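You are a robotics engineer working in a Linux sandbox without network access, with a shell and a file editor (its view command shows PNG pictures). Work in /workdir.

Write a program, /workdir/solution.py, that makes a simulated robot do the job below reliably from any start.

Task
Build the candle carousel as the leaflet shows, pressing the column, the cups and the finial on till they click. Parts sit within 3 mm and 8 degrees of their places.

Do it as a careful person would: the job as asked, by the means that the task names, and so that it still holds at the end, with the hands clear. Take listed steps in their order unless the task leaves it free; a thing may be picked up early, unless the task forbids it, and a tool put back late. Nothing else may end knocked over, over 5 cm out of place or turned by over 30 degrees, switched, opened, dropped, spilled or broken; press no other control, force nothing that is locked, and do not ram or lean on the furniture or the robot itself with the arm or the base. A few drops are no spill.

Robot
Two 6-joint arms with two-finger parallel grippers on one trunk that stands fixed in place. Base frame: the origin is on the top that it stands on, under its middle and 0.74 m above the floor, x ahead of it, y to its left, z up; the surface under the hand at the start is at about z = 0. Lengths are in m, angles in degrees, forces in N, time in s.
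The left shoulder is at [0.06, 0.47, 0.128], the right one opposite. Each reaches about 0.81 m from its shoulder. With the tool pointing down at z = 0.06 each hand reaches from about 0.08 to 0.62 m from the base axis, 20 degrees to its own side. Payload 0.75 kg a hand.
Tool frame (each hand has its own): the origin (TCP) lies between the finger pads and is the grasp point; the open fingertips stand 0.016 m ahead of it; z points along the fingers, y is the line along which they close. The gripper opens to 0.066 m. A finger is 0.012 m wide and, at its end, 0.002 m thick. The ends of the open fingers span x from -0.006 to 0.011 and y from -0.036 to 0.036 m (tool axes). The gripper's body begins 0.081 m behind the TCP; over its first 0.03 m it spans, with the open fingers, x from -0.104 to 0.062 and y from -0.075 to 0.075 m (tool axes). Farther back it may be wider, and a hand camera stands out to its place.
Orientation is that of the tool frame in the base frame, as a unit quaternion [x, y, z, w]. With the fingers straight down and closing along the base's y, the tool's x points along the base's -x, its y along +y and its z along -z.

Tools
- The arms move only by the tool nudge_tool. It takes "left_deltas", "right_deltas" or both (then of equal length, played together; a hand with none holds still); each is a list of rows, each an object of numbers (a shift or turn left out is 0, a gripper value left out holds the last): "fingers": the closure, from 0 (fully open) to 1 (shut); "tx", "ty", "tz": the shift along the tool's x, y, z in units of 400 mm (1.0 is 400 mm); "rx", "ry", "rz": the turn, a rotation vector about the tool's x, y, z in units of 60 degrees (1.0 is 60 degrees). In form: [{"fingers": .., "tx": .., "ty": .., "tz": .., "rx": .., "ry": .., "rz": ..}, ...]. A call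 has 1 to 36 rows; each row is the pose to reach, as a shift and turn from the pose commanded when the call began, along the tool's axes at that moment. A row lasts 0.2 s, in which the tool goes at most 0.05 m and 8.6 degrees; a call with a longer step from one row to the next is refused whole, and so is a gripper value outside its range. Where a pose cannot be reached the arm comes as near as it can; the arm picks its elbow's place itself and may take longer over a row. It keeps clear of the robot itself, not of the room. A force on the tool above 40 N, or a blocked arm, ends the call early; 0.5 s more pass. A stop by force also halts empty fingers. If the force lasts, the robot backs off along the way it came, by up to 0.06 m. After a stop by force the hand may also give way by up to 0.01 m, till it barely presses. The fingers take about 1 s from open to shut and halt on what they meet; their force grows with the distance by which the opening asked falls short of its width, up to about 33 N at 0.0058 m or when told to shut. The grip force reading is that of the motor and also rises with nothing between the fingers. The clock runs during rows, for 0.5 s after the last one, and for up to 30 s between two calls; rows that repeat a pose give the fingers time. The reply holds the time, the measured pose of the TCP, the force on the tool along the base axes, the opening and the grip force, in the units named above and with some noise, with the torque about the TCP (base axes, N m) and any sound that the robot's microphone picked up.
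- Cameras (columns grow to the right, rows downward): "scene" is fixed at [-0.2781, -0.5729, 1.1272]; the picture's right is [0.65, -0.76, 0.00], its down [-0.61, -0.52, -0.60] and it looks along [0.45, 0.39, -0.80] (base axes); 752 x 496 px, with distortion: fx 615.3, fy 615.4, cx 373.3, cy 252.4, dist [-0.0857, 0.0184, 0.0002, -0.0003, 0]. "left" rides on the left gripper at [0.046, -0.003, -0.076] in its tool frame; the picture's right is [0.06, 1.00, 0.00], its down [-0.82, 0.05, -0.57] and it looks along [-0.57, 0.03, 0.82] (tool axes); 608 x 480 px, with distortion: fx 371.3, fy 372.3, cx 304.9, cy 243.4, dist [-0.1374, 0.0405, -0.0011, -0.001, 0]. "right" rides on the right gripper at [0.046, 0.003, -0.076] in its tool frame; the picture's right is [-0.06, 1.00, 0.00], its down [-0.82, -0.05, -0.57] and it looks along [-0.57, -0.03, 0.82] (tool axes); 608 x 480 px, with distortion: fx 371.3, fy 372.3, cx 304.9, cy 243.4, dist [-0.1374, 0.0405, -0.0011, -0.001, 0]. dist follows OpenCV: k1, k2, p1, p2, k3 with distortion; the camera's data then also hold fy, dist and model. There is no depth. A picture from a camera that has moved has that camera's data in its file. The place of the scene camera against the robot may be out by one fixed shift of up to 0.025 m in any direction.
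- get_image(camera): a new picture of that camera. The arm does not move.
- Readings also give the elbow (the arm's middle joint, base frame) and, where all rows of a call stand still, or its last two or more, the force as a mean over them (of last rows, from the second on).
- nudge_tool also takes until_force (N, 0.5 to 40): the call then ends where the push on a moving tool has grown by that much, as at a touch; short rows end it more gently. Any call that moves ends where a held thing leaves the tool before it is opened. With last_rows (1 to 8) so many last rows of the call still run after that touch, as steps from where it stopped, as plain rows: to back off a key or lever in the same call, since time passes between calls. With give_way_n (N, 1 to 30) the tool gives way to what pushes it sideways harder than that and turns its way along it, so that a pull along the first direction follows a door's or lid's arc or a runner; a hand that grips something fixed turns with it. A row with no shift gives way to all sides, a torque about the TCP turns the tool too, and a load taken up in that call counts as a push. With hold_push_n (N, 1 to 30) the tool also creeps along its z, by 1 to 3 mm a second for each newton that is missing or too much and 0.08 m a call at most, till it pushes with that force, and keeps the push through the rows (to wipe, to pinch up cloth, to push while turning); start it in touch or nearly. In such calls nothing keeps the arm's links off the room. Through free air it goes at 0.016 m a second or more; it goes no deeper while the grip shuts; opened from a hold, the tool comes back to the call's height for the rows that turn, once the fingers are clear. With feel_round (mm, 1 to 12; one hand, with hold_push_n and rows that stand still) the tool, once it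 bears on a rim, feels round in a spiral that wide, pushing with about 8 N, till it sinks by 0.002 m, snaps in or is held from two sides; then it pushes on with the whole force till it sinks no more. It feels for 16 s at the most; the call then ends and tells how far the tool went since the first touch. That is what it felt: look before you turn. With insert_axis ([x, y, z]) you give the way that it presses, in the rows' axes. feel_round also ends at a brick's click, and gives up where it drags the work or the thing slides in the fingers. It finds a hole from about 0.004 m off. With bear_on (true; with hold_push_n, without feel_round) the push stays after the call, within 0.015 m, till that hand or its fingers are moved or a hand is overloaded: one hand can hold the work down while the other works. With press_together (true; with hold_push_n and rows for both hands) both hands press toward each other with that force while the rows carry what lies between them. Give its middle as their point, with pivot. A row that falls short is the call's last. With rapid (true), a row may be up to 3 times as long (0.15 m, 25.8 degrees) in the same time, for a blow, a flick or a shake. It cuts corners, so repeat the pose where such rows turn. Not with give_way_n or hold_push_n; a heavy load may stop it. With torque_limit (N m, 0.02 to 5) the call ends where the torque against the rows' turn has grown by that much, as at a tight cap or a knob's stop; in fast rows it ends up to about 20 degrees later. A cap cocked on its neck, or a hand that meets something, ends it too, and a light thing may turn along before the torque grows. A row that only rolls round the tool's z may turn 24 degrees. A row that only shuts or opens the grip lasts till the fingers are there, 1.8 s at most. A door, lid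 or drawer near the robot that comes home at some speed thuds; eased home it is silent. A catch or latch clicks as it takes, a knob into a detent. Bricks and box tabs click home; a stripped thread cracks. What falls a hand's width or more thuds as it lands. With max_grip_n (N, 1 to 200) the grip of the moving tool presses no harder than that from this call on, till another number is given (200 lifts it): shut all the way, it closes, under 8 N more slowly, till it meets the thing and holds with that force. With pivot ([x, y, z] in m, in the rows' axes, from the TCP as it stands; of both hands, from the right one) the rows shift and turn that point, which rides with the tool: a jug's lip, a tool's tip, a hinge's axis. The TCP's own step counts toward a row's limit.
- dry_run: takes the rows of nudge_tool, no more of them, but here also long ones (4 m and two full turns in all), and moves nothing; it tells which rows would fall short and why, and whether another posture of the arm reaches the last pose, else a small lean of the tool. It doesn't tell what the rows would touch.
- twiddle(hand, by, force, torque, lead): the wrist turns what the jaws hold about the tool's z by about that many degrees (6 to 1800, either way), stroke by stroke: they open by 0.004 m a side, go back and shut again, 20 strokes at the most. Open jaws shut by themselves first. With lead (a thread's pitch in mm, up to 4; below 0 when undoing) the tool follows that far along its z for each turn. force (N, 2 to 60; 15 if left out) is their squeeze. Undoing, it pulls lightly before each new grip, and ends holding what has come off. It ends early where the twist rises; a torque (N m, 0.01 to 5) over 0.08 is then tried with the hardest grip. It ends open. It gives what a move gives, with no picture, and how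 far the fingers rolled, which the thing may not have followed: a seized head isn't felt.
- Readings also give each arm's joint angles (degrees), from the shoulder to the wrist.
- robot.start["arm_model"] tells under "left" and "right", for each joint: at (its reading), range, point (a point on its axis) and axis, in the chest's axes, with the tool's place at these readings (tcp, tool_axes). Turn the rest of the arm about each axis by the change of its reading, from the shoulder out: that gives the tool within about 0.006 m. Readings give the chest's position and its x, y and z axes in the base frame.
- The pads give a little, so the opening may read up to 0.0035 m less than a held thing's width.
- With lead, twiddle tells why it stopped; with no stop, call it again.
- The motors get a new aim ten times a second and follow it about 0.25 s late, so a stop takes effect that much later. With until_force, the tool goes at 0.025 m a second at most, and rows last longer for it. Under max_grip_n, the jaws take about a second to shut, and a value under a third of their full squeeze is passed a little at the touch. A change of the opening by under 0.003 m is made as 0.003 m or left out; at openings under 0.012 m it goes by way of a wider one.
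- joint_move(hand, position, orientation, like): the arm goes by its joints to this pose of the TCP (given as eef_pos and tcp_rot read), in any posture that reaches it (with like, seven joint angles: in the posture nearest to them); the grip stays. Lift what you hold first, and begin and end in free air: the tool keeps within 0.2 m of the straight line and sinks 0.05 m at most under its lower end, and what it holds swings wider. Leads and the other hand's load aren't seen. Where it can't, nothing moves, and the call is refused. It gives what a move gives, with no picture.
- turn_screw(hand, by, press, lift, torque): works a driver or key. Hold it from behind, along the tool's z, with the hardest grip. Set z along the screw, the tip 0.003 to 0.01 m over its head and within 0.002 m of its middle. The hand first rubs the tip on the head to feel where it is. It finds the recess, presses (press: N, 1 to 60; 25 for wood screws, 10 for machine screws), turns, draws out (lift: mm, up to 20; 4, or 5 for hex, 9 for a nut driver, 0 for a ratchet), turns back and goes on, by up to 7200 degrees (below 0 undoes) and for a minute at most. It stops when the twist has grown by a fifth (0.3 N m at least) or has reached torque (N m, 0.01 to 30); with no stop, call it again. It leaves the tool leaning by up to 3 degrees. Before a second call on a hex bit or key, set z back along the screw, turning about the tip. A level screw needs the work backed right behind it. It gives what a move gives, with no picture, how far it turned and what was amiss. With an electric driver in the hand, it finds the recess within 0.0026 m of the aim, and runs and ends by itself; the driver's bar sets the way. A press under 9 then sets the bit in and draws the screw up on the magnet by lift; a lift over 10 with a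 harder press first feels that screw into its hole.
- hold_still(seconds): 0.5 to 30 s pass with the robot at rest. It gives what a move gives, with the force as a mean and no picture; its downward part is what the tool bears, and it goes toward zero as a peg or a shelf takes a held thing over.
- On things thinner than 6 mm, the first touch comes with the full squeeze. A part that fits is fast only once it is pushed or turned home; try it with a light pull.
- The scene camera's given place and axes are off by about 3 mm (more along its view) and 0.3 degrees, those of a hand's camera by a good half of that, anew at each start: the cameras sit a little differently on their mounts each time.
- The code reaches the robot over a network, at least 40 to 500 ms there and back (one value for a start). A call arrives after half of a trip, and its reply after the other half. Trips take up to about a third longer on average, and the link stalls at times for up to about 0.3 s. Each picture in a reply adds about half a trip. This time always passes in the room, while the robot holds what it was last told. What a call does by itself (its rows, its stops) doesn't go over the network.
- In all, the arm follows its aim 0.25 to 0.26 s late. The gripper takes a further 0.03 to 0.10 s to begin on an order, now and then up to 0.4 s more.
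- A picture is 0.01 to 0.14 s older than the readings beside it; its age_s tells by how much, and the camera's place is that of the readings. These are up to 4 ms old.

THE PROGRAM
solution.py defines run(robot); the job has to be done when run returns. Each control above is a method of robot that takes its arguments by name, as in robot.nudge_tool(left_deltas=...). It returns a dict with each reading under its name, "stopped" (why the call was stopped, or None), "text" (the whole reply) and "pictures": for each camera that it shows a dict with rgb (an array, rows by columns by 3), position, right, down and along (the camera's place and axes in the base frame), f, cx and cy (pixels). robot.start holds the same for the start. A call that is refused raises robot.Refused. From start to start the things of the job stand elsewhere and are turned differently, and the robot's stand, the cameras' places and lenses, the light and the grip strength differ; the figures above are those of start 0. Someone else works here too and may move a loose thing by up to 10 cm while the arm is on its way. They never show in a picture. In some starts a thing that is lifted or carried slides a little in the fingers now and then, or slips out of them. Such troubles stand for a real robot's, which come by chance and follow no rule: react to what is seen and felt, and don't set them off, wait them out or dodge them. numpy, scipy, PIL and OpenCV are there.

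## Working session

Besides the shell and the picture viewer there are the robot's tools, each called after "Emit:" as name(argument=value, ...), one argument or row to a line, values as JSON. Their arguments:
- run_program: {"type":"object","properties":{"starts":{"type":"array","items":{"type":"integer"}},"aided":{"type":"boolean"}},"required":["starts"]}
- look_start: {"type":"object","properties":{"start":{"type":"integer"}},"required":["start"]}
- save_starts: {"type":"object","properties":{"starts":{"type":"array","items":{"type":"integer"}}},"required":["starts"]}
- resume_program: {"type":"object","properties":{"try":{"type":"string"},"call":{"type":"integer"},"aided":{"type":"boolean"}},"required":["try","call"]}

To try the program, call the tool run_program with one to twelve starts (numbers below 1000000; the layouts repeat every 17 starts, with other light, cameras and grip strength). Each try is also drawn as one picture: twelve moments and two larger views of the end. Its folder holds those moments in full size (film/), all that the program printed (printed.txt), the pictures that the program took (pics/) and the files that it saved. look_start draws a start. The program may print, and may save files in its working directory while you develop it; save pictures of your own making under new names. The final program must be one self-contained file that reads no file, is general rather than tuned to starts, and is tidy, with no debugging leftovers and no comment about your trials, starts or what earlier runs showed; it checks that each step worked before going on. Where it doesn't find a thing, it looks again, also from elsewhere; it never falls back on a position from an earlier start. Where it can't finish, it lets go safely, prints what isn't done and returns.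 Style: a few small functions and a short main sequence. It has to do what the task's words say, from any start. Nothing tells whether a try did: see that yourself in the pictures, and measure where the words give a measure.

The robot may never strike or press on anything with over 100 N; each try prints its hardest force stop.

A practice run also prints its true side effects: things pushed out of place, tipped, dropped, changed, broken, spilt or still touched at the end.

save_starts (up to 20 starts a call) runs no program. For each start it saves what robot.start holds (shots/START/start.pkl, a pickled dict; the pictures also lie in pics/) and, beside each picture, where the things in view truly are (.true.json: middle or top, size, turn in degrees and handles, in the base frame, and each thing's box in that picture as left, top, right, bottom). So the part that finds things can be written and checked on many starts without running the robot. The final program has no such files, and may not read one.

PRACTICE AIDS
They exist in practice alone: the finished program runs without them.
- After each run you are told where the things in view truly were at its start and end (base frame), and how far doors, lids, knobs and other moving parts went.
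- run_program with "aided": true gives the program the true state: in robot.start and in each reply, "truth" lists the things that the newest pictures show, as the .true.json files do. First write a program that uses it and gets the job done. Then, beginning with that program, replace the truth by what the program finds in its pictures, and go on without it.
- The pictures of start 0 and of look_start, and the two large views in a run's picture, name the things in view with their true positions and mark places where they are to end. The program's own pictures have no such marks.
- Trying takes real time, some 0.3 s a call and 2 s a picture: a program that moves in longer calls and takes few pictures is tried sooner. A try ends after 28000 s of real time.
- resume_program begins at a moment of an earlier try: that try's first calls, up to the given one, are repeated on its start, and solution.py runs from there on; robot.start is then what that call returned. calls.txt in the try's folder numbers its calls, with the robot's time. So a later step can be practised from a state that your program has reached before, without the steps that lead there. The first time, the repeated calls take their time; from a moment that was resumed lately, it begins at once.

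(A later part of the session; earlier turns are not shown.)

```bash
cd /workdir/src; cat p2.py p3.py
```

```text
# ------------------------------------------------------------------ shapes

def box(xs, ys, zs):
    """Corners of a box given in millimetres."""
    return np.array(list(itertools.product(xs, ys, zs))) * MM


def lathe(*profile):
    """Convex pieces of a turned part given as (height, radius) in millimetres."""
    rings = [ring(radius * MM, height * MM, 32) for height, radius in profile]
    return [np.r_[low, high] for low, high in zip(rings, rings[1:])]


def skin(pieces, pitch):
    """Points spread over the faces of convex pieces."""
    points = []
    for piece in pieces:
        for corners in piece[ConvexHull(piece, qhull_options="QJ").simplices]:
            count = int(norm(corners - np.roll(corners, 1, 0), axis=1).max() / pitch) + 1
            shares = [(a, b, count - a - b) for a in range(count + 1) for b in range(count + 1 - a)]
            points.append(np.array(shares) @ corners / count)
    points = np.concatenate(pieces + points)
    return points[np.unique((points / pitch).round(), axis=0, return_index=True)[1]]


FINGER = np.r_[box((-3, 8.5), (0, 2), (16,)), box((-22, 28), (2, 26), (-46,)), box((-17, 23), (2, 30), (-72,))]
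FINGER_SKIN = np.r_[FINGER, skin([FINGER], 5 * MM)]
HAND_SKIN = skin([box((-18, 22), (-75, 75), (-98, -72)), box((-36, 18), (-25, 25), (-135, -85)),
                  np.r_[box((-104,), (-28, 28), (-96,)), box((-114,), (-28, 28), (-119,)),
                        box((-70, -36), (-28, 28), (-141, -110))],
                  box((22, 62), (-12, 12), (-95, -70)), box((-33, 33), (-35, 35), (-230, -130))], 12 * MM)
FOREARM_SKIN = skin([box((-32, 32), (-35, 35), (-40, 330))], 16 * MM)


def both_fingers(points, opening):
    return [(points + [0, opening / 2, 0]) * [1, side, 1] for side in (1, -1)]


def patch(radius, height):
    return ring(radius * MM, height * MM, 24)


@dataclass(eq=False)
class Kind:
    """What one kind of part looks like, in a frame at the middle of its seat with z up."""
    name: str
    colour: tuple                                   # hue, saturation and brightness ranges
    body: list                                      # convex pieces of that colour
    trim: list = field(default_factory=list)        # convex pieces of other colours
    bright: list = field(default_factory=list)      # flat patches that show brighter than their rim
    dark: list = field(default_factory=list)        # flat patches that show darker than their rim
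    period: float = 0                               # turn after which it looks the same; 0 if round
    rests: tuple = ((0, 0),)                        # tilt and height of the ways in which it may lie

    def __post_init__(self):
        self.pieces = self.body + self.trim
        self.corners = np.concatenate(self.pieces)
        self.middle = (np.concatenate(self.body).min(0) + np.concatenate(self.body).max(0)) / 2


BOARD = 0.012
PIN_TOPS = np.r_[[[0, 0, 0.036]], ring(0.084, 0.030, 5)]
HUB_HOLES = [turn("z", 30 + 60 * k) @ shift(0.031, 0, 0.0175) for k in range(6)]
WALNUT = (10, 27, 0.4, 1, 0.12)
STAR_POINT = np.concatenate([box((x,), (-y, y), (21,)) for x, y in [(0, 0), (50.1, 36.4), (107, 14.8), (113.8, 5.9)]])
BLADE = np.concatenate([box((x,), (-y, y), (-1, 1)) for x, y in [(5.5, 6.3), (74.8, 22.4), (80.2, 19), (85.6, 6)]])

STAR = Kind("star base", WALNUT, [apply(turn("z", 72 * k), STAR_POINT) for k in range(5)],
            bright=[patch(4 if k == 0 else 3, 0) + top for k, top in enumerate(PIN_TOPS)], period=72)
COLUMN = Kind("column", (25, 41, 0.42, 0.85, 0.3),
              lathe((0, 21), (9.7, 21), (16, 15), (26.3, 9.2), (49.8, 12.5), (85.5, 8.5), (133.7, 8.5),
                    (139.4, 10.4), (146.2, 5.4)),
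              lathe((146.2, 1.5), (175.8, 1.5), (180, 0.3)), rests=((94.4, 0),))
CUP = Kind("cup", (15, 65, 0.55, 1, 0.2),
           lathe((0, 10.9), (12, 10.9)) + lathe((12, 19), (13.5, 19)) + lathe((13.5, 10.3), (29, 10.3)),
           dark=[patch(8.4, 29)], rests=((0, 0), (58, 0)))
CANDLE = Kind("candle", (-12, 9, 0.5, 1, 0.25), lathe((0, 7), (62, 7), (70, 2)), lathe((70, 1), (78, 1)),
              rests=((0, 0.008),))
HUB = Kind("hub", WALNUT, lathe((0, 41.7), (17, 41.7)) + lathe((17, 9), (34, 9)), lathe((34, 3), (42, 3)),
           bright=[patch(3, 42)], dark=[apply(hole, box((-3.6, 3.6), (-3.6, 3.6), (-1,))) for hole in HUB_HOLES],
           period=60)
VANE = Kind("vane", (38, 65, 0.15, 0.52, 0.6),
            [box((-5.5, 5.5), (-5.5, 5.5), (0, 24)), apply(shift(z=0.0084) @ turn("x", 28), BLADE)],
            [box((-3.2, 3.2), (-3.2, 3.2), (-16, 0))], period=360, rests=((0, 0.011),))
FINIAL = Kind("finial", (41, 62, 0.5, 1, 0.5), lathe((0, 9.1), (9.3, 9.2), (16.4, 11.2), (20.8, 10.9), (44.1, 1.2)),
              rests=((82.6, 0),))


# ------------------------------------------------------------------ vision

UNKNOWN, FAMILIAR = (6, 6, 5, 8, 8, 12), (3, 3, 2, 3, 3, 4)     # how far poses may be out, in mm and degrees


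class View:
    """A hand camera's picture, freed of lens distortion, with the camera's true pose."""

    SIZE = np.array([656, 512])

    def __init__(self, picture, arm):
        self.arm, self.given = arm, camera_pose(picture)
        self.pose, self.focal = arm.true_camera(self.given), picture["f"]
        lens = np.array([[self.focal, 0, picture["cx"]], [0, picture["fy"], picture["cy"]], [0, 0, 1]])
        ideal = np.array([[self.focal, 0, self.SIZE[0] / 2], [0, self.focal, self.SIZE[1] / 2], [0, 0, 1]])
        maps = cv2.initUndistortRectifyMap(lens, np.array(picture["dist"]), None, ideal, self.SIZE, cv2.CV_32FC1)
        self.rgb = cv2.remap(picture["rgb"], *maps, cv2.INTER_CUBIC, borderMode=cv2.BORDER_REPLICATE)
        self.clear = cv2.remap(np.ones(picture["rgb"].shape[:2], np.uint8), *maps, cv2.INTER_NEAREST)
        smooth = cv2.GaussianBlur(self.rgb, (0, 0), 0.7).astype(np.float32) / 255
        self.lab = cv2.cvtColor(smooth, cv2.COLOR_RGB2LAB) * np.float32([0.4, 1, 1])
        self.hsv, self.likenesses = cv2.cvtColor(smooth, cv2.COLOR_RGB2HSV), {}
        for finger in both_fingers(FINGER, arm.read("opening")):
            self.hide(apply(self.pose @ inv(arm.lens()), finger))

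    def silhouette(self, piece):
        return cv2.convexHull(np.clip(self.project(piece), -2000, 2000).round().astype(np.int32))

    def hide(self, piece):
        cv2.fillConvexPoly(self.clear, self.silhouette(piece), 0)
        cv2.polylines(self.clear, [self.silhouette(piece)], True, 0, 8)

    def cover(self, pieces):
        """For each pixel, the top of the highest piece that it shows."""
        tops = np.full(self.clear.shape, -1, np.float32)
        for piece in sorted(pieces, key=lambda piece: piece[:, 2].max()):
            cv2.fillConvexPoly(tops, self.silhouette(piece), float(piece[:, 2].max()))
        return tops

    def at(self, image, pixels):
        x, y = np.moveaxis(np.clip(pixels, 0, self.SIZE - 1).round().astype(int), -1, 0)
        return image[y, x]

    def shows(self, pixels):
        return (self.at(self.clear, pixels) > 0) & np.all((pixels > 3) & (pixels < self.SIZE - 4), -1)

    def likeness(self, kind):
        """How much each pixel has the colour of that kind of part, from 0 to 1."""
        if kind not in self.likenesses:
            hue_low, hue_high, pale, vivid, dim = kind.colour
            hue, saturation, value = wrap(self.hsv[..., 0]), self.hsv[..., 1], self.hsv[..., 2]
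            inside = [(hue - hue_low) / 6, (hue_high - hue) / 6, (saturation - pale) / 0.15,
                      (vivid - saturation) / 0.15 + (vivid == 1), (value - dim) / 0.15]
            self.likenesses[kind] = np.clip(np.min(inside, axis=0) + 0.5, 0, 1).astype(np.float32)
        return self.likenesses[kind]

    def project(self, points):
        local = (points - self.pose[:3, 3]) @ self.pose[:3, :3]
        return local[..., :2] / np.maximum(local[..., 2:], 0.005) * self.focal + self.SIZE / 2

    def on_plane(self, pixels, z):
        rays = np.c_[(pixels - self.SIZE / 2) / self.focal, np.ones(len(pixels))] @ self.pose[:3, :3].T
        return self.pose[:3, 3] + rays * (z - self.pose[2, 3]) / np.minimum(rays[:, 2:], -1e-6)


def pin_spots(view):
    """Middles of the small bright spots that lie on reddish wood."""
    red, green, blue = np.moveaxis(view.rgb.astype(np.float32), 2, 0)
    excess = green - cv2.morphologyEx(cv2.GaussianBlur(green, (0, 0), 1), cv2.MORPH_OPEN, np.ones((23, 23)))
    peak = cv2.dilate(cv2.GaussianBlur(excess, (0, 0), 1.5), np.ones((21, 21)))
    bright = (excess > 0.55 * peak) & (peak > 35) & (red > 0.95 * blue)
    count, labels, stats, centres = cv2.connectedComponentsWithStats(bright.astype(np.uint8))
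    wood = (red > 1.2 * green) & (view.clear > 0)
    spots = []
    for label in range(1, count):
        width, height, area = stats[label, 2:]
        if 12 < area < 500 and area > 0.45 * max(width, height) ** 2:
            spot = (labels == label).astype(np.uint8)
            around = cv2.dilate(spot, np.ones((13, 13))) > cv2.dilate(spot, np.ones((7, 7)))
            if wood[around].mean() > 0.7:
                spots.append(centres[label])
    return np.reshape(spots, (-1, 2))


def sample(image, pixels):
    pixels = pixels.astype(np.float32)
    return cv2.remap(image, pixels[..., 0], pixels[..., 1], cv2.INTER_LINEAR, borderMode=cv2.BORDER_REPLICATE)


def outline(view, pieces, gap=3.0):
    """Points on the rim that these convex pieces show together, with its outward normals in the picture."""
    points, normals, hulls = [np.zeros((0, 3))], [np.zeros((0, 2))], []
    for corners in pieces:
        pixels = np.clip(view.project(corners), -2000, 2000)
        starts = cv2.convexHull(pixels.astype(np.float32), returnPoints=False).ravel()
        ends = np.roll(starts, -1)
        sides = pixels[ends] - pixels[starts]
        lengths = norm(sides, axis=1) + 1e-9
        outward = sides[:, ::-1] * [1, -1] / lengths[:, None]
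        hulls.append((outward, (outward * pixels[starts]).sum(1)))
        along = np.arange(gap / 2, lengths.sum(), gap)
        side = np.searchsorted(lengths.cumsum(), along)
        rest = ((lengths.cumsum()[side] - along) / lengths[side])[:, None]
        points.append(corners[starts[side]] * rest + corners[ends[side]] * (1 - rest))
        normals.append(outward[side])
    points, normals = np.concatenate(points), np.concatenate(normals)
    beyond = view.project(points) + 0.7 * normals
    free = np.ones(len(points), bool)
    for outward, offsets in hulls:
        free &= (beyond @ outward.T - offsets).max(1) > 0
    return points[free], normals[free]


def find_edges(view, likeness, points, normals, polarity, reach):
    """How far out the best edge lies from each outline point, in pixels, and how strong it is."""
    offsets = np.arange(-reach - 2, reach + 2.1, 0.5)
    lines = view.project(points)[:, None] + normals[:, None] * offsets[:, None]
    colours, alike, offsets = sample(view.lab, lines), sample(likeness, lines), offsets[2:-2]
    change = colours[:, :-4] - colours[:, 4:]
    strength = np.maximum(polarity * change[..., 0], 0) if polarity else norm(change, axis=2)
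    favour = np.exp(-0.4 * (offsets / reach) ** 2) * (1 if polarity else 1 + 0.8 * (alike[:, :-4] - alike[:, 4:]))
    best, rows = np.clip((strength * favour).argmax(1), 2, len(offsets) - 3), np.arange(len(points))
    before, peak, after = (strength[rows, best + step] for step in (-2, 0, 2))
    return offsets[best] + np.clip(0.5 * (before - after) / np.minimum(before - 2 * peak + after, -1e-6), -1, 1), peak


def edge_clues(view, members, screens, reach):
    """Visible outline points of (kind, pose) pairs with their normals, gaps to the nearest edge and polarity."""
    cover = view.cover(screens + [piece for kind, pose in members for piece in placed(pose, kind.pieces)])
    clues, total = [np.zeros((0, 8))], 1
    for kind, pose in members:
        for pieces, polarity in [(kind.pieces, 0), (kind.bright, 1), (kind.dark, -1)]:
            points, normals = outline(view, placed(pose, pieces))
            pixels = view.project(points)
            shown = view.shows(pixels) & (view.at(cover, pixels + 2.5 * normals) < points[:, 2] + 1.5 * MM)
            points, normals, total = points[shown], normals[shown], total + len(points)
            if len(points):
                gaps, strengths = find_edges(view, view.likeness(kind), points, normals, polarity, reach)
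                clues.append(np.c_[points, normals, gaps, strengths, np.full(len(gaps), polarity)])
    return np.concatenate(clues), total


def fit_outlines(views, members, frame, spread, reaches, screens=(), mark_weight=1):
    """Finds the motion that lays the outlines of (kind, pose) pairs on the edges in the pictures.

    spread tells how far they may be out: shifts in millimetres and turns in degrees about the frame's axes.
    Gives the motion, the share of the visible outline that was found, and the share that is visible."""
    spread, state = np.array(spread) * [MM, MM, MM, 1, 1, 1], np.zeros(7)

    def change(values):
        return frame @ motion(values[:6] * spread) @ inv(frame)

    for reach in reaches:
        nudges = np.array([change(state + 0.01 * unit) for unit in np.eye(7)[:6]]) @ inv(change(state))
        moved, rows, total = [(kind, change(state) @ pose) for kind, pose in members], [], 0
        for view in views:
            clues, count = edge_clues(view, moved, list(screens), reach)
            points, normals, gaps, strengths, marks = np.split(clues, [3, 5, 6, 7], axis=1)
            slopes = ((view.project(apply(nudges, points)) - view.project(points)) * normals).sum(2).T / 0.01
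            rows.append(np.c_[slopes, 0.3 * (marks == 0), gaps, (strengths > 2.5) * np.where(marks, mark_weight, 1)])
            total += count
        slopes, gaps, weights = np.split(np.concatenate(rows), [7, 8], axis=1)
        gaps, weights, step = gaps[:, 0] - slopes[:, 6] * state[6], weights[:, 0], np.zeros(7)
        for width in np.linspace(reach, 0.4 * reach, 5):
            trust = weights / (1 + ((gaps - slopes @ step) / width) ** 2) ** 2 / (0.7 * reach) ** 2
            step = np.linalg.solve(slopes.T * trust @ slopes + np.eye(7), slopes.T * trust @ gaps - state)
        state += step
    found = (abs(gaps - slopes @ step) < 1) & (weights > 0)
    return change(state), found.sum() / max(len(found), 20), len(found) / total


def fit_pose(views, kind, pose, spread, reaches=(8, 5, 3, 2, 2), screens=()):
    """Fits one part about its middle; gives its pose and the shares of its outline found and visible."""
    middle = shift(*apply(pose, [kind.middle])[0])
    change, share, shown = fit_outlines(views, [(kind, pose)], middle, spread, reaches, screens)
    return change @ pose, share, shown


def resting_poses(kind):
    """The ways in which a part may lie with its middle over the origin."""
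    for lean, height in kind.rests:
        for yaw in np.arange(0, 360 if lean else kind.period or 1, 10):
            pose = turn("z", yaw) @ turn("y", lean) @ shift(*-kind.middle)
            yield shift(z=height - apply(pose, kind.corners)[:, 2].min()) @ pose


def guesses(view, kind, floor):
    """Rough poses at which the part's outline encloses its colour, the best first."""
    likeness, found = view.likeness(kind), []
    patches = cv2.morphologyEx(((likeness > 0.5) & (view.clear > 0)).astype(np.uint8), cv2.MORPH_OPEN, np.ones((3, 3)))
    count, labels, stats, centres = cv2.connectedComponentsWithStats(cv2.dilate(patches, np.ones((5, 5))))
    rests = list(resting_poses(kind))
    for label in 1 + np.flatnonzero(stats[1:, 4] > 250):
        seeds = np.argwhere(labels[::3, ::3] == label)[:, ::-1] * 3.0
        for rest in rests:
            height = floor + apply(rest, [kind.middle])[0, 2]
            centre = view.on_plane(centres[[label]], height)[0]
            if norm(centre - view.pose[:3, 3]) > 0.55:
                break
            points, normals = outline(view, placed(shift(*centre[:2], floor) @ rest, kind.body))
            picks = np.linspace(0, len(points) - 1, 40).astype(int)
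            rim = seeds[:, None] + view.project(points[picks]) - centres[label]
            shown = view.shows(rim)
            contrast = sample(likeness, rim - 3 * normals[picks]) - sample(likeness, rim + 4 * normals[picks])
            scores = (contrast * shown).sum(1) / np.maximum(shown.sum(1), 32)
            for best in np.argsort(-scores)[:30]:
                if scores[best] > 0.35:
                    found.append((scores[best], shift(*view.on_plane(seeds[[best]], height)[0, :2], floor) @ rest))
    return distinct(kind, found, 0.8)


def distinct(kind, scored, alike=-2):
    """Of (score, pose) pairs, the best ones that lie apart or whose axes are less alike than this."""
    kept = []
    for score, pose in sorted(scored, key=lambda pair: -pair[0]):
        if all(norm(apply(pose - other, [kind.middle])[0, :2]) > 0.025 or pose[:3, 2] @ other[:3, 2] < alike
               for _, other in kept):
            kept.append((score, pose))
    return kept


def sightings(view, kind):
    """(score, pose) of each part of one kind that a picture seems to show."""
    found = []
    for score, guess in guesses(view, kind, 0.009)[:14]:
        pose, share, shown = fit_pose([view], kind, guess, UNKNOWN)
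        if share > 0.6 and shown > 0.5:
            found.append((share * shown + 0.3 * score, pose))
    return found


def confirmed(views, kind, found):
    """Poses of the sightings that hold up in all pictures which show them, the surest first."""
    poses = []
    for score, pose in distinct(kind, found):
        shares = np.array([view.shows(view.project(apply(pose, kind.corners))).mean() for view in views])
        seeing = [view for view, share in zip(views, shares) if share >= min(0.6, shares.max())]
        pose, share, _ = fit_pose(seeing, kind, pose, UNKNOWN, reaches=(10, 8, 5, 3, 2, 2))
        if share > 0.6 and score + share > 1.4:
            poses.append((score + share, pose))
    return [pose for _, pose in distinct(kind, poses)]
```

```bash
cd /workdir/src; cat p4.py p5.py
```

```text
# ---------------------------------------------------------------- planning

PARKED = np.array([0.0, -45, 120, 0, 90, 0])
ROOMY, TIGHT = 10 * MM, 2 * MM


class Relief:
    """A height map of what stands on the table, in cells of one millimetre."""

    CORNER, CELLS = np.array([0, -0.7]), np.array([750, 1400])

    def __init__(self, pieces, floor, leaflet):
        slope = 1.9 * (np.arange(self.CELLS[0]) * MM - leaflet)
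        self.heights = np.tile(np.maximum(floor, slope), (self.CELLS[1], 1)).astype(np.float32)
        posts = [ring(radius, height, 12) + [x, y, 0] for x, y, radius, height in
                 [(0.02, 0, 0.06, 1), (0.06, 0.47, 0.07, 0.15), (0.06, -0.47, 0.07, 0.15)]]
        for piece in sorted(pieces + posts, key=lambda piece: piece[:, 2].max()):
            outline = cv2.convexHull(((piece[:, :2] - self.CORNER) / MM).round().astype(np.int32))
            cv2.fillConvexPoly(self.heights, outline, float(max(piece[:, 2].max(), floor)))
        self.heights = np.maximum(self.heights, slope.astype(np.float32))
        self.grown = {}

    def under(self, points, margin):
        if margin not in self.grown:
            self.grown[margin] = cv2.dilate(self.heights, np.ones((2 * round(margin / MM) + 1,) * 2))
        x, y = np.moveaxis(np.clip((points[..., :2] - self.CORNER) / MM + 0.5, 0, self.CELLS - 1).astype(int), -1, 0)
        return self.grown[margin][y, x]

    def clears(self, points, margin):
        return np.all(points[..., 2] > self.under(points, margin) + margin, -1)

    def admits(self, arm, joints, opening, margin=ROOMY, load=None):
        """Which of these joint angles are within range and keep the arm and its load off everything."""
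        joints = np.atleast_2d(joints)
        free = in_range(joints)
        frames = arm.frames(joints[free])
        tips = np.concatenate(both_fingers(FINGER_SKIN, opening) + ([] if load is None else [load]))
        free[free] = (self.clears(apply(frames[:, -1], tips), margin)
                      & self.clears(apply(frames[:, -1], HAND_SKIN), min(ROOMY, 2.5 * margin))
                      & self.clears(apply(frames[:, 2], FOREARM_SKIN), ROOMY))
        return free


def joint_effort(joints, other):
    return norm((joints - other) * [2, 2, 1.5, 1, 1, 0.6], axis=-1)


def travel(arm, relief, goal, load=None):
    """Moves to joint angles by a free way, straight if it can, else by raised detours."""
    arm.resume_aim()
    start, opening, dice = np.clip(arm.joints(), *JOINT_RANGE), arm.read("opening"), np.random.default_rng(0)
    routes = [np.array([start, goal])]
    for size in np.linspace(2, 35, 250):
        detours = start + np.outer(np.sort(dice.random(2)), goal - start)
        detours += size * (dice.normal(0, 0.5, (2, 6)) * [0.5, 1, 1, 1, 1, 1] - [0, 0.7, 0, 0, 0, 0])
        routes.append(np.vstack([start, np.clip(detours, *JOINT_RANGE), goal]))
    for margin in (2 * ROOMY, ROOMY, TIGHT):
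        for route in routes:
            path = subdivide(route, 1.5)
            heights = arm.frames(path)[:, -1, 2, 3]
            ends = np.minimum(joint_effort(path, start), joint_effort(path, goal)) < 8
            if (heights.min() > min(heights[0] - 0.005, heights[-1] - 0.005, 0.12)
                    and relief.admits(arm, path[~ends][::4], opening, margin, load).all()
                    and relief.admits(arm, path[~ends], opening, margin, load).all()
                    and relief.admits(arm, path[ends][1:-1], opening, TIGHT, load).all()):
                return arm.follow(path[1:], rest=1)
    raise Setback(f"the {arm.side} arm has no free way")


def viewpoints(arm, point, distance, azimuths, slants):
    """Joint angles from which the camera sees a point, just above the gap between the fingers."""
    sight = arm.lens() @ turn("x", 10) @ shift(z=distance)
    tools = pointing_down(azimuths, slants - 25)
    tools[:, :3, 3] = point - tools[:, :3, :3] @ sight[:3, 3]
    return arm.solve(tools)


def look_at(arm, relief, point, distance, skip=0):
    """Takes a picture of a point from above; skip asks for another side than the handiest."""
    azimuths, slants = np.mgrid[0:360:15, -40:41:10].reshape(2, -1)
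    joints = viewpoints(arm, point, distance, azimuths, slants)
    usable = np.flatnonzero(relief.admits(arm, joints, arm.read("opening"), 2 * ROOMY))
    if not len(usable):
        raise Setback(f"the {arm.side} arm cannot look there")
    costs = joint_effort(joints[usable], arm.joints()) + 4 * abs(slants[usable])
    travel(arm, relief, joints[usable[np.argsort(costs)[7 * skip % len(usable)]]])
    return arm.look()


# ------------------------------------------------------------- calibration

def match_pins(view, spots, yaw):
    """Finds the star's pin pattern, turned about as yaw says: its pose, pin numbers and pixels."""
    places = view.on_plane(spots, BOARD + PIN_TOPS[1, 2])
    best = None
    for centre, outer in itertools.product(view.on_plane(spots, BOARD + PIN_TOPS[0, 2]), places):
        scale = norm((outer - centre)[:2]) / 0.084
        if abs(scale - 1) < 0.2:
            star = shift(*centre[:2], BOARD) @ turn("z", yaw + wrap(heading(outer - centre) - yaw, 72))
            gaps = norm(apply(star, PIN_TOPS * scale)[:, None, :2] - places[:, :2], axis=2)
            seen = np.flatnonzero(gaps.min(1) < 0.018)
            score = len(seen) - 20 * gaps.min(1)[seen].sum()
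            if len(seen) >= 4 and (best is None or score > best[0]):
                best = score, star, seen, spots[gaps.argmin(1)[seen]]
    return best and best[1:]


def fit_calibration(arms, views, matches, star):
    """Adjusts the arms' errors, the views' poses and the star's pose to the pins matched."""
    def adopt(values):
        for arm, errors in zip(arms, values[3:].reshape(len(arms), -1)):
            arm.errors = errors * ERROR_SPREAD
            own = [view for view in views if view.arm is arm]
            for view, camera in zip(own, arm.true_camera(np.array([view.given for view in own]))):
                view.pose = camera
        return star @ shift(*values[:2] * 0.01) @ turn("z", values[2])

    def misfits(values):
        tops = apply(adopt(values), PIN_TOPS)
        gaps = [(view.project(tops[match[0]]) - match[1]).ravel() for view, match in zip(views, matches) if match]
        return np.concatenate(gaps + [0.3 * values[3:]])

    values = np.zeros(3 + len(arms) * len(ERROR_SPREAD))
    for loss in ("soft_l1", "cauchy"):
        values = least_squares(misfits, values, loss=loss, max_nfev=40).x
    return adopt(values)


def spot_star(arms, relief):
    for skip, y, arm in itertools.product(range(3), (0, 0.12, -0.12), arms):
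        view = look_at(arm, relief, [0.3, y, 0.04], 0.3, skip)
        match = match_pins(view, pin_spots(view), 0)
        if match and len(match[1]) >= 5:
            return match[0], arm
        travel(arm, relief, PARKED)
    raise Setback("the star base is not to be seen")


def varied_viewpoints(arm, relief, point, count):
    dice = np.random.default_rng(0)
    joints = np.concatenate([viewpoints(arm, point, distance, dice.uniform(0, 360, 200), dice.uniform(-45, 45, 200))
                             for distance in (0.22, 0.26, 0.31)])
    joints = joints[relief.admits(arm, joints, 0.066, 2 * ROOMY) & (joints[:, 4] > 20)]
    chosen = [0]
    while len(chosen) < count:
        chosen.append(joint_effort(joints[:, None], joints[chosen]).min(1).argmax())
    return sorted(joints[chosen], key=lambda angles: angles[5])


def calibrate(arms, relief):
    """Learns how each arm truly stands from many views of the star's pins; gives the star's pose."""
    star, first = spot_star(arms, relief)
    views = []
    for arm, count in [(first, 12), (arms[arms[0] is first], 12), (first, 1)]:
        for joints in varied_viewpoints(arm, relief, star[:3, 3] + [0, 0, 0.03], count):
            travel(arm, relief, joints)
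            views.append(arm.look())
        travel(arm, relief, PARKED)
    spots = [pin_spots(view) for view in views]
    matches = [match_pins(view, own, heading(star[:, 0])) for view, own in zip(views, spots)]
    star = fit_calibration(arms, views, [match and match[1:] for match in matches], star)
    matches = []
    for view, own in zip(views, spots):
        gaps = norm(view.project(apply(star, PIN_TOPS))[:, None] - np.r_[own, [[-99, -99]]], axis=2)
        seen = np.flatnonzero(gaps.min(1) < 2.5)
        matches.append((seen, own[gaps.argmin(1)[seen]]) if len(seen) >= 3 else None)
    if not matches[-1] or matches.count(None) > 4:
        raise Setback("the views of the star base do not agree")
    return fit_calibration(arms, views, matches, star)


# ------------------------------------------------------------ the workshop

STOCK = {COLUMN: 1, CUP: 5, CANDLE: 5, HUB: 1, VANE: 6, FINIAL: 1}
BOARD_EDGES, LEAFLET = (-0.122, 0.2), 0.213     # along x from the star's place on the board


class Part:
    """A part or the seat for one; with a host, it moves along with that."""

    def __init__(self, kind, offset, host=None):
        self.kind, self.offset, self.host = kind, offset, host

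    @property
    def pose(self):
        return self.host.pose @ self.offset if self.host else self.offset

    @pose.setter
    def pose(self, pose):
        self.offset = inv(self.host.pose) @ pose if self.host else pose

    def middle(self):
        return apply(self.pose, [self.kind.middle])[0]

    def pieces(self):
        return placed(self.pose, self.kind.pieces + self.kind.bright)

    def rides_on(self, other):
        return self is other or (self.host is not None and self.host.rides_on(other))


def levelled(kind, pose):
    """The same pose of a round part with its y axis level."""
    return pose if kind.period else shift(*pose[:3, 3]) @ turn("z", heading(pose[:, 2])) @ turn("y", tilt(pose))


def racks_under(parts):
    """The racks that hold the rows of standing candles and vanes."""
    standing = [part for part in parts if part.kind in (CANDLE, VANE) and tilt(part.pose) < 20]
    racks = []
    for one, other in itertools.combinations(standing, 2):
        along = (other.pose - one.pose)[:2, 3]
        if one.kind is other.kind and norm(along) < 0.07:
            corners = box((-24, norm(along) / MM + 24), (-24, 24), (0, 40))
            racks.append(apply(shift(*one.pose[:2, 3]) @ turn("z", heading(along)), corners))
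    return racks


class Workshop:
    """The two arms and all that is known of the things on the table."""

    def __init__(self, robot):
        self.arms = [Arm(robot, "left"), Arm(robot, "right")]
        self.loose, self.built, self.racks, self.kit, self.busy = [], [], [], np.array([0.26, 0]), None

    def pieces(self, without=()):
        return self.racks + [piece for part in self.loose + self.built if part not in without for piece in part.pieces()]

    def relief(self, without=(), floor=BOARD):
        return Relief(self.pieces(without), floor, self.kit[0] + LEAFLET)

    def use(self, arm):
        """Parks the other arm, so that only one at a time is over the work."""
        if self.busy not in (arm, None):
            travel(self.busy, self.relief(), PARKED)
        self.busy = arm

    def prepare(self):
        high = self.relief(floor=0.11)
        for arm in self.arms:
            travel(arm, high, PARKED)
        self.star = Part(STAR, calibrate(self.arms, high))
        self.built, self.kit = [self.star], self.star.pose[:2, 3]
        self.search(list(STOCK))
        self.racks = racks_under(self.loose)

    def missing(self, kind):
        return STOCK.get(kind, 1) - sum(part.kind is kind for part in self.loose + self.built)

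    def search(self, kinds, near=None):
        """Looks over the table, from other sides if need be, till no part of these kinds is missing."""
        spots = [np.array([x, self.kit[1] + y, 0.03]) for y in (0.07, 0.2, 0.33, -0.07, -0.2, -0.33, -0.44)
                 for x in self.kit[0] + np.array([-0.09, 0.11])]
        if near is not None:
            spots = sorted(spots + [near], key=lambda spot: norm(spot - near))
        views, found, known = [], {kind: [] for kind in kinds}, list(self.loose)
        for skip, spot in itertools.product(range(3), spots):
            arm = self.arms[int(spot[1] < 0)]
            self.use(arm)
            try:
                views.append(look_at(arm, self.relief(floor=0.11), spot + [0.02 * skip, 0.04 * (skip % 2), 0], 0.3, skip))
            except Setback:
                continue
            self.loose = list(known)
            for kind in kinds:
                found[kind] += sightings(views[-1], kind)
                for pose in confirmed(views, kind, found[kind]):
                    part = Part(kind, levelled(kind, pose))
                    if self.missing(kind) and part.middle()[0] < self.kit[0] + LEAFLET + 0.02 and all(
                            norm(part.middle() - other.middle()) > 0.02 for other in self.loose + self.built):
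                        self.loose.append(part)
            if len(views) > 1 and not any(self.missing(kind) for kind in kinds):
                return


# ---------------------------------------------------------------- handling

@dataclass
class Handling:
    """How a kind of part is taken and fitted; lengths in metres."""
    heights: tuple      # places along its axis where the pads may take it
    pad: float          # how far ahead of the tool's origin that place lies
    width: float        # its thickness there
    leans: tuple        # angles between the fingers and its axis, the best first
    entry: float        # how far it sinks from the first touch to its seat
    press: float        # the hardest push that it gets, in newtons
    clicks: bool = False


UPRIGHT_LEANS = (0, -15, 15, -30, 30, -45, 45)
HANDLING = {
    COLUMN: Handling((0.08, 0.092, 0.105, 0.068), 0.01, 0.018, (-60, -52, -68, -45, -76, -85), 0.014, 31, True),
    CUP: Handling((0.024,), 0.009, 0.0206, UPRIGHT_LEANS, 0.008, 31, True),
    CANDLE: Handling((0.05,), 0.008, 0.014, UPRIGHT_LEANS, 0.0155, 6),
    HUB: Handling((0.028,), 0.009, 0.018, UPRIGHT_LEANS, 0.028, 8),
    VANE: Handling((0.02,), 0.011, 0.011, UPRIGHT_LEANS, 0.016, 8),
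    FINIAL: Handling((0.0185,), 0.01, 0.022, (45, 55, -45, 35, -55, 65, -35, -65), 0.008, 31, True),
}
PAD_X, SLACK, STAND_OFF, LIFT = 0.0028, 0.014, 0.055, 0.04


def grips(kind):
    """Tool poses in a part's frame, by height and lean, then by turns that look the same, then by the others."""
    how = HANDLING[kind]
    spins = np.arange(0, 360, 90 if kind is VANE else 15).reshape(int(360 / (kind.period or 15)), -1)
    tools = [shift(z=height) @ pointing_down(spins, lean) @ shift(-PAD_X, 0, -how.pad)
             for height in how.heights for lean in how.leans]
    ranks = [0.15 * height + 0.1 * lean for height in range(len(how.heights)) for lean in range(len(how.leans))]
    return np.array(tools), np.array(ranks)[:, None]


def awkwardness(arm, relief, kind, tools):
    """What it costs to take or leave a part with each of these tool poses; infinite if it cannot be done."""
    shape, tools, opening = tools.shape[:-2], tools.reshape(-1, 4, 4), HANDLING[kind].width + SLACK
    joints = arm.solve(tools)
    usable, room = abs(tools[:, 2, 1]) < 0.3, np.full(joints.shape, np.inf)
    for poses in (tools, tools @ shift(z=-0.02), tools @ shift(z=-STAND_OFF), shift(z=LIFT) @ tools):
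        angles = arm.solve(poses)
        usable[usable] = relief.admits(arm, angles[usable], opening, TIGHT)
        usable &= abs(angles - joints).max(1) < 40
        room = np.fmin(room, np.minimum(angles - JOINT_RANGE[0], JOINT_RANGE[1] - angles))
    costs = (np.maximum(0, 1 - room / [10, 10, 18, 60, 20, 15]) ** 2).sum(1) + 6 * abs(tools[:, 2, 1])
    for margin in (4 * MM, 8 * MM):
        costs[usable] += 0.5 * ~relief.admits(arm, arm.solve(shift(z=margin) @ tools[usable]), opening, margin)
    return np.where(usable, costs, np.inf).reshape(shape)


def floor_under(part):
    return min(BOARD, apply(part.pose, part.kind.corners)[:, 2].min())


def grip_costs(shop, part):
    """The awkwardness of every grip on a part, for both arms."""
    relief, tools = shop.relief([part], floor_under(part)), part.pose @ grips(part.kind)[0]
    return np.array([awkwardness(arm, relief, part.kind, tools) for arm in shop.arms])


def best_move(kind, taking, leaving):
    """The cost, arm number and grip of the handiest way to bring a part from one place to another."""
    tools, ranks = grips(kind)
    costs = taking + (leaving.min(2) + ranks)[:, :, None]
    best = np.unravel_index(costs.argmin(), costs.shape)
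    return costs[best], best[0], tools[best[1:]]


def resting_places(shop, part):
    """Free places on the board or the table where a part could be laid down to be taken anew."""
    relief, places = shop.relief([part], 0), []
    rests = [pose for pose in resting_poses(part.kind)][:36 if part.kind.rests[0][0] else 1][::3]
    for x, y, rest in itertools.product(np.arange(0.13, 0.5, 0.03), np.arange(-0.3, 0.31, 0.05), rests):
        points = apply(shift(x, y) @ rest, part.kind.corners[::5])
        span = points[:, 0] - shop.kit[0]
        on_board = span.min() > BOARD_EDGES[0] + 0.01 and span.max() < BOARD_EDGES[1] - 0.01
        if (on_board or span.max() < BOARD_EDGES[0] - 0.01) and relief.under(points, 2 * ROOMY).max() < 0.005:
            places.append(Part(part.kind, levelled(part.kind, shift(x, y, BOARD * on_board) @ rest)))
    return sorted(places, key=lambda place: norm(place.middle()[:2] - [0.15, 0]))


def next_move(shop, seats):
    """Picks a loose part, where it goes, the arm and the grip; by way of another place if it cannot go directly."""
    kind = seats[0].kind
    parts = [part for part in shop.loose if part.kind is kind]
    if not parts:
        raise Setback(f"no {kind.name} is to be seen")
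    taking, leaving = [grip_costs(shop, part) for part in parts], [grip_costs(shop, seat) for seat in seats]
    moves = [[best_move(kind, one, other) for other in leaving] for one in taking]
    costs = np.minimum([[move[0] for move in row] for row in moves], 99)
    for p, s in sorted(zip(*linear_sum_assignment(costs)), key=lambda pair: -costs[pair]):
        if costs[p, s] < 4:
            return parts[p], seats[s], *moves[p][s][1:]
        options = [(costs[p, s] - 2, seats[s], moves[p][s])] if costs[p, s] < 99 else []
        for place in seats if kind in (CANDLE, VANE) else resting_places(shop, parts[p])[:80]:
            between = grip_costs(shop, place)
            first, second = best_move(kind, taking[p], between), best_move(kind, between, leaving[s])
            if first[0] + second[0] < 99 and place is not seats[s]:
                options.append((first[0] + second[0], place if place not in seats else Part(kind, place.offset, place.host), first))
            if len(options) > 8:
                break
        if options:
            _, place, move = min(options, key=lambda option: option[0])
            return parts[p], place, *move[1:]
    raise Setback(f"no hand can bring a {kind.name} to its seat")
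```

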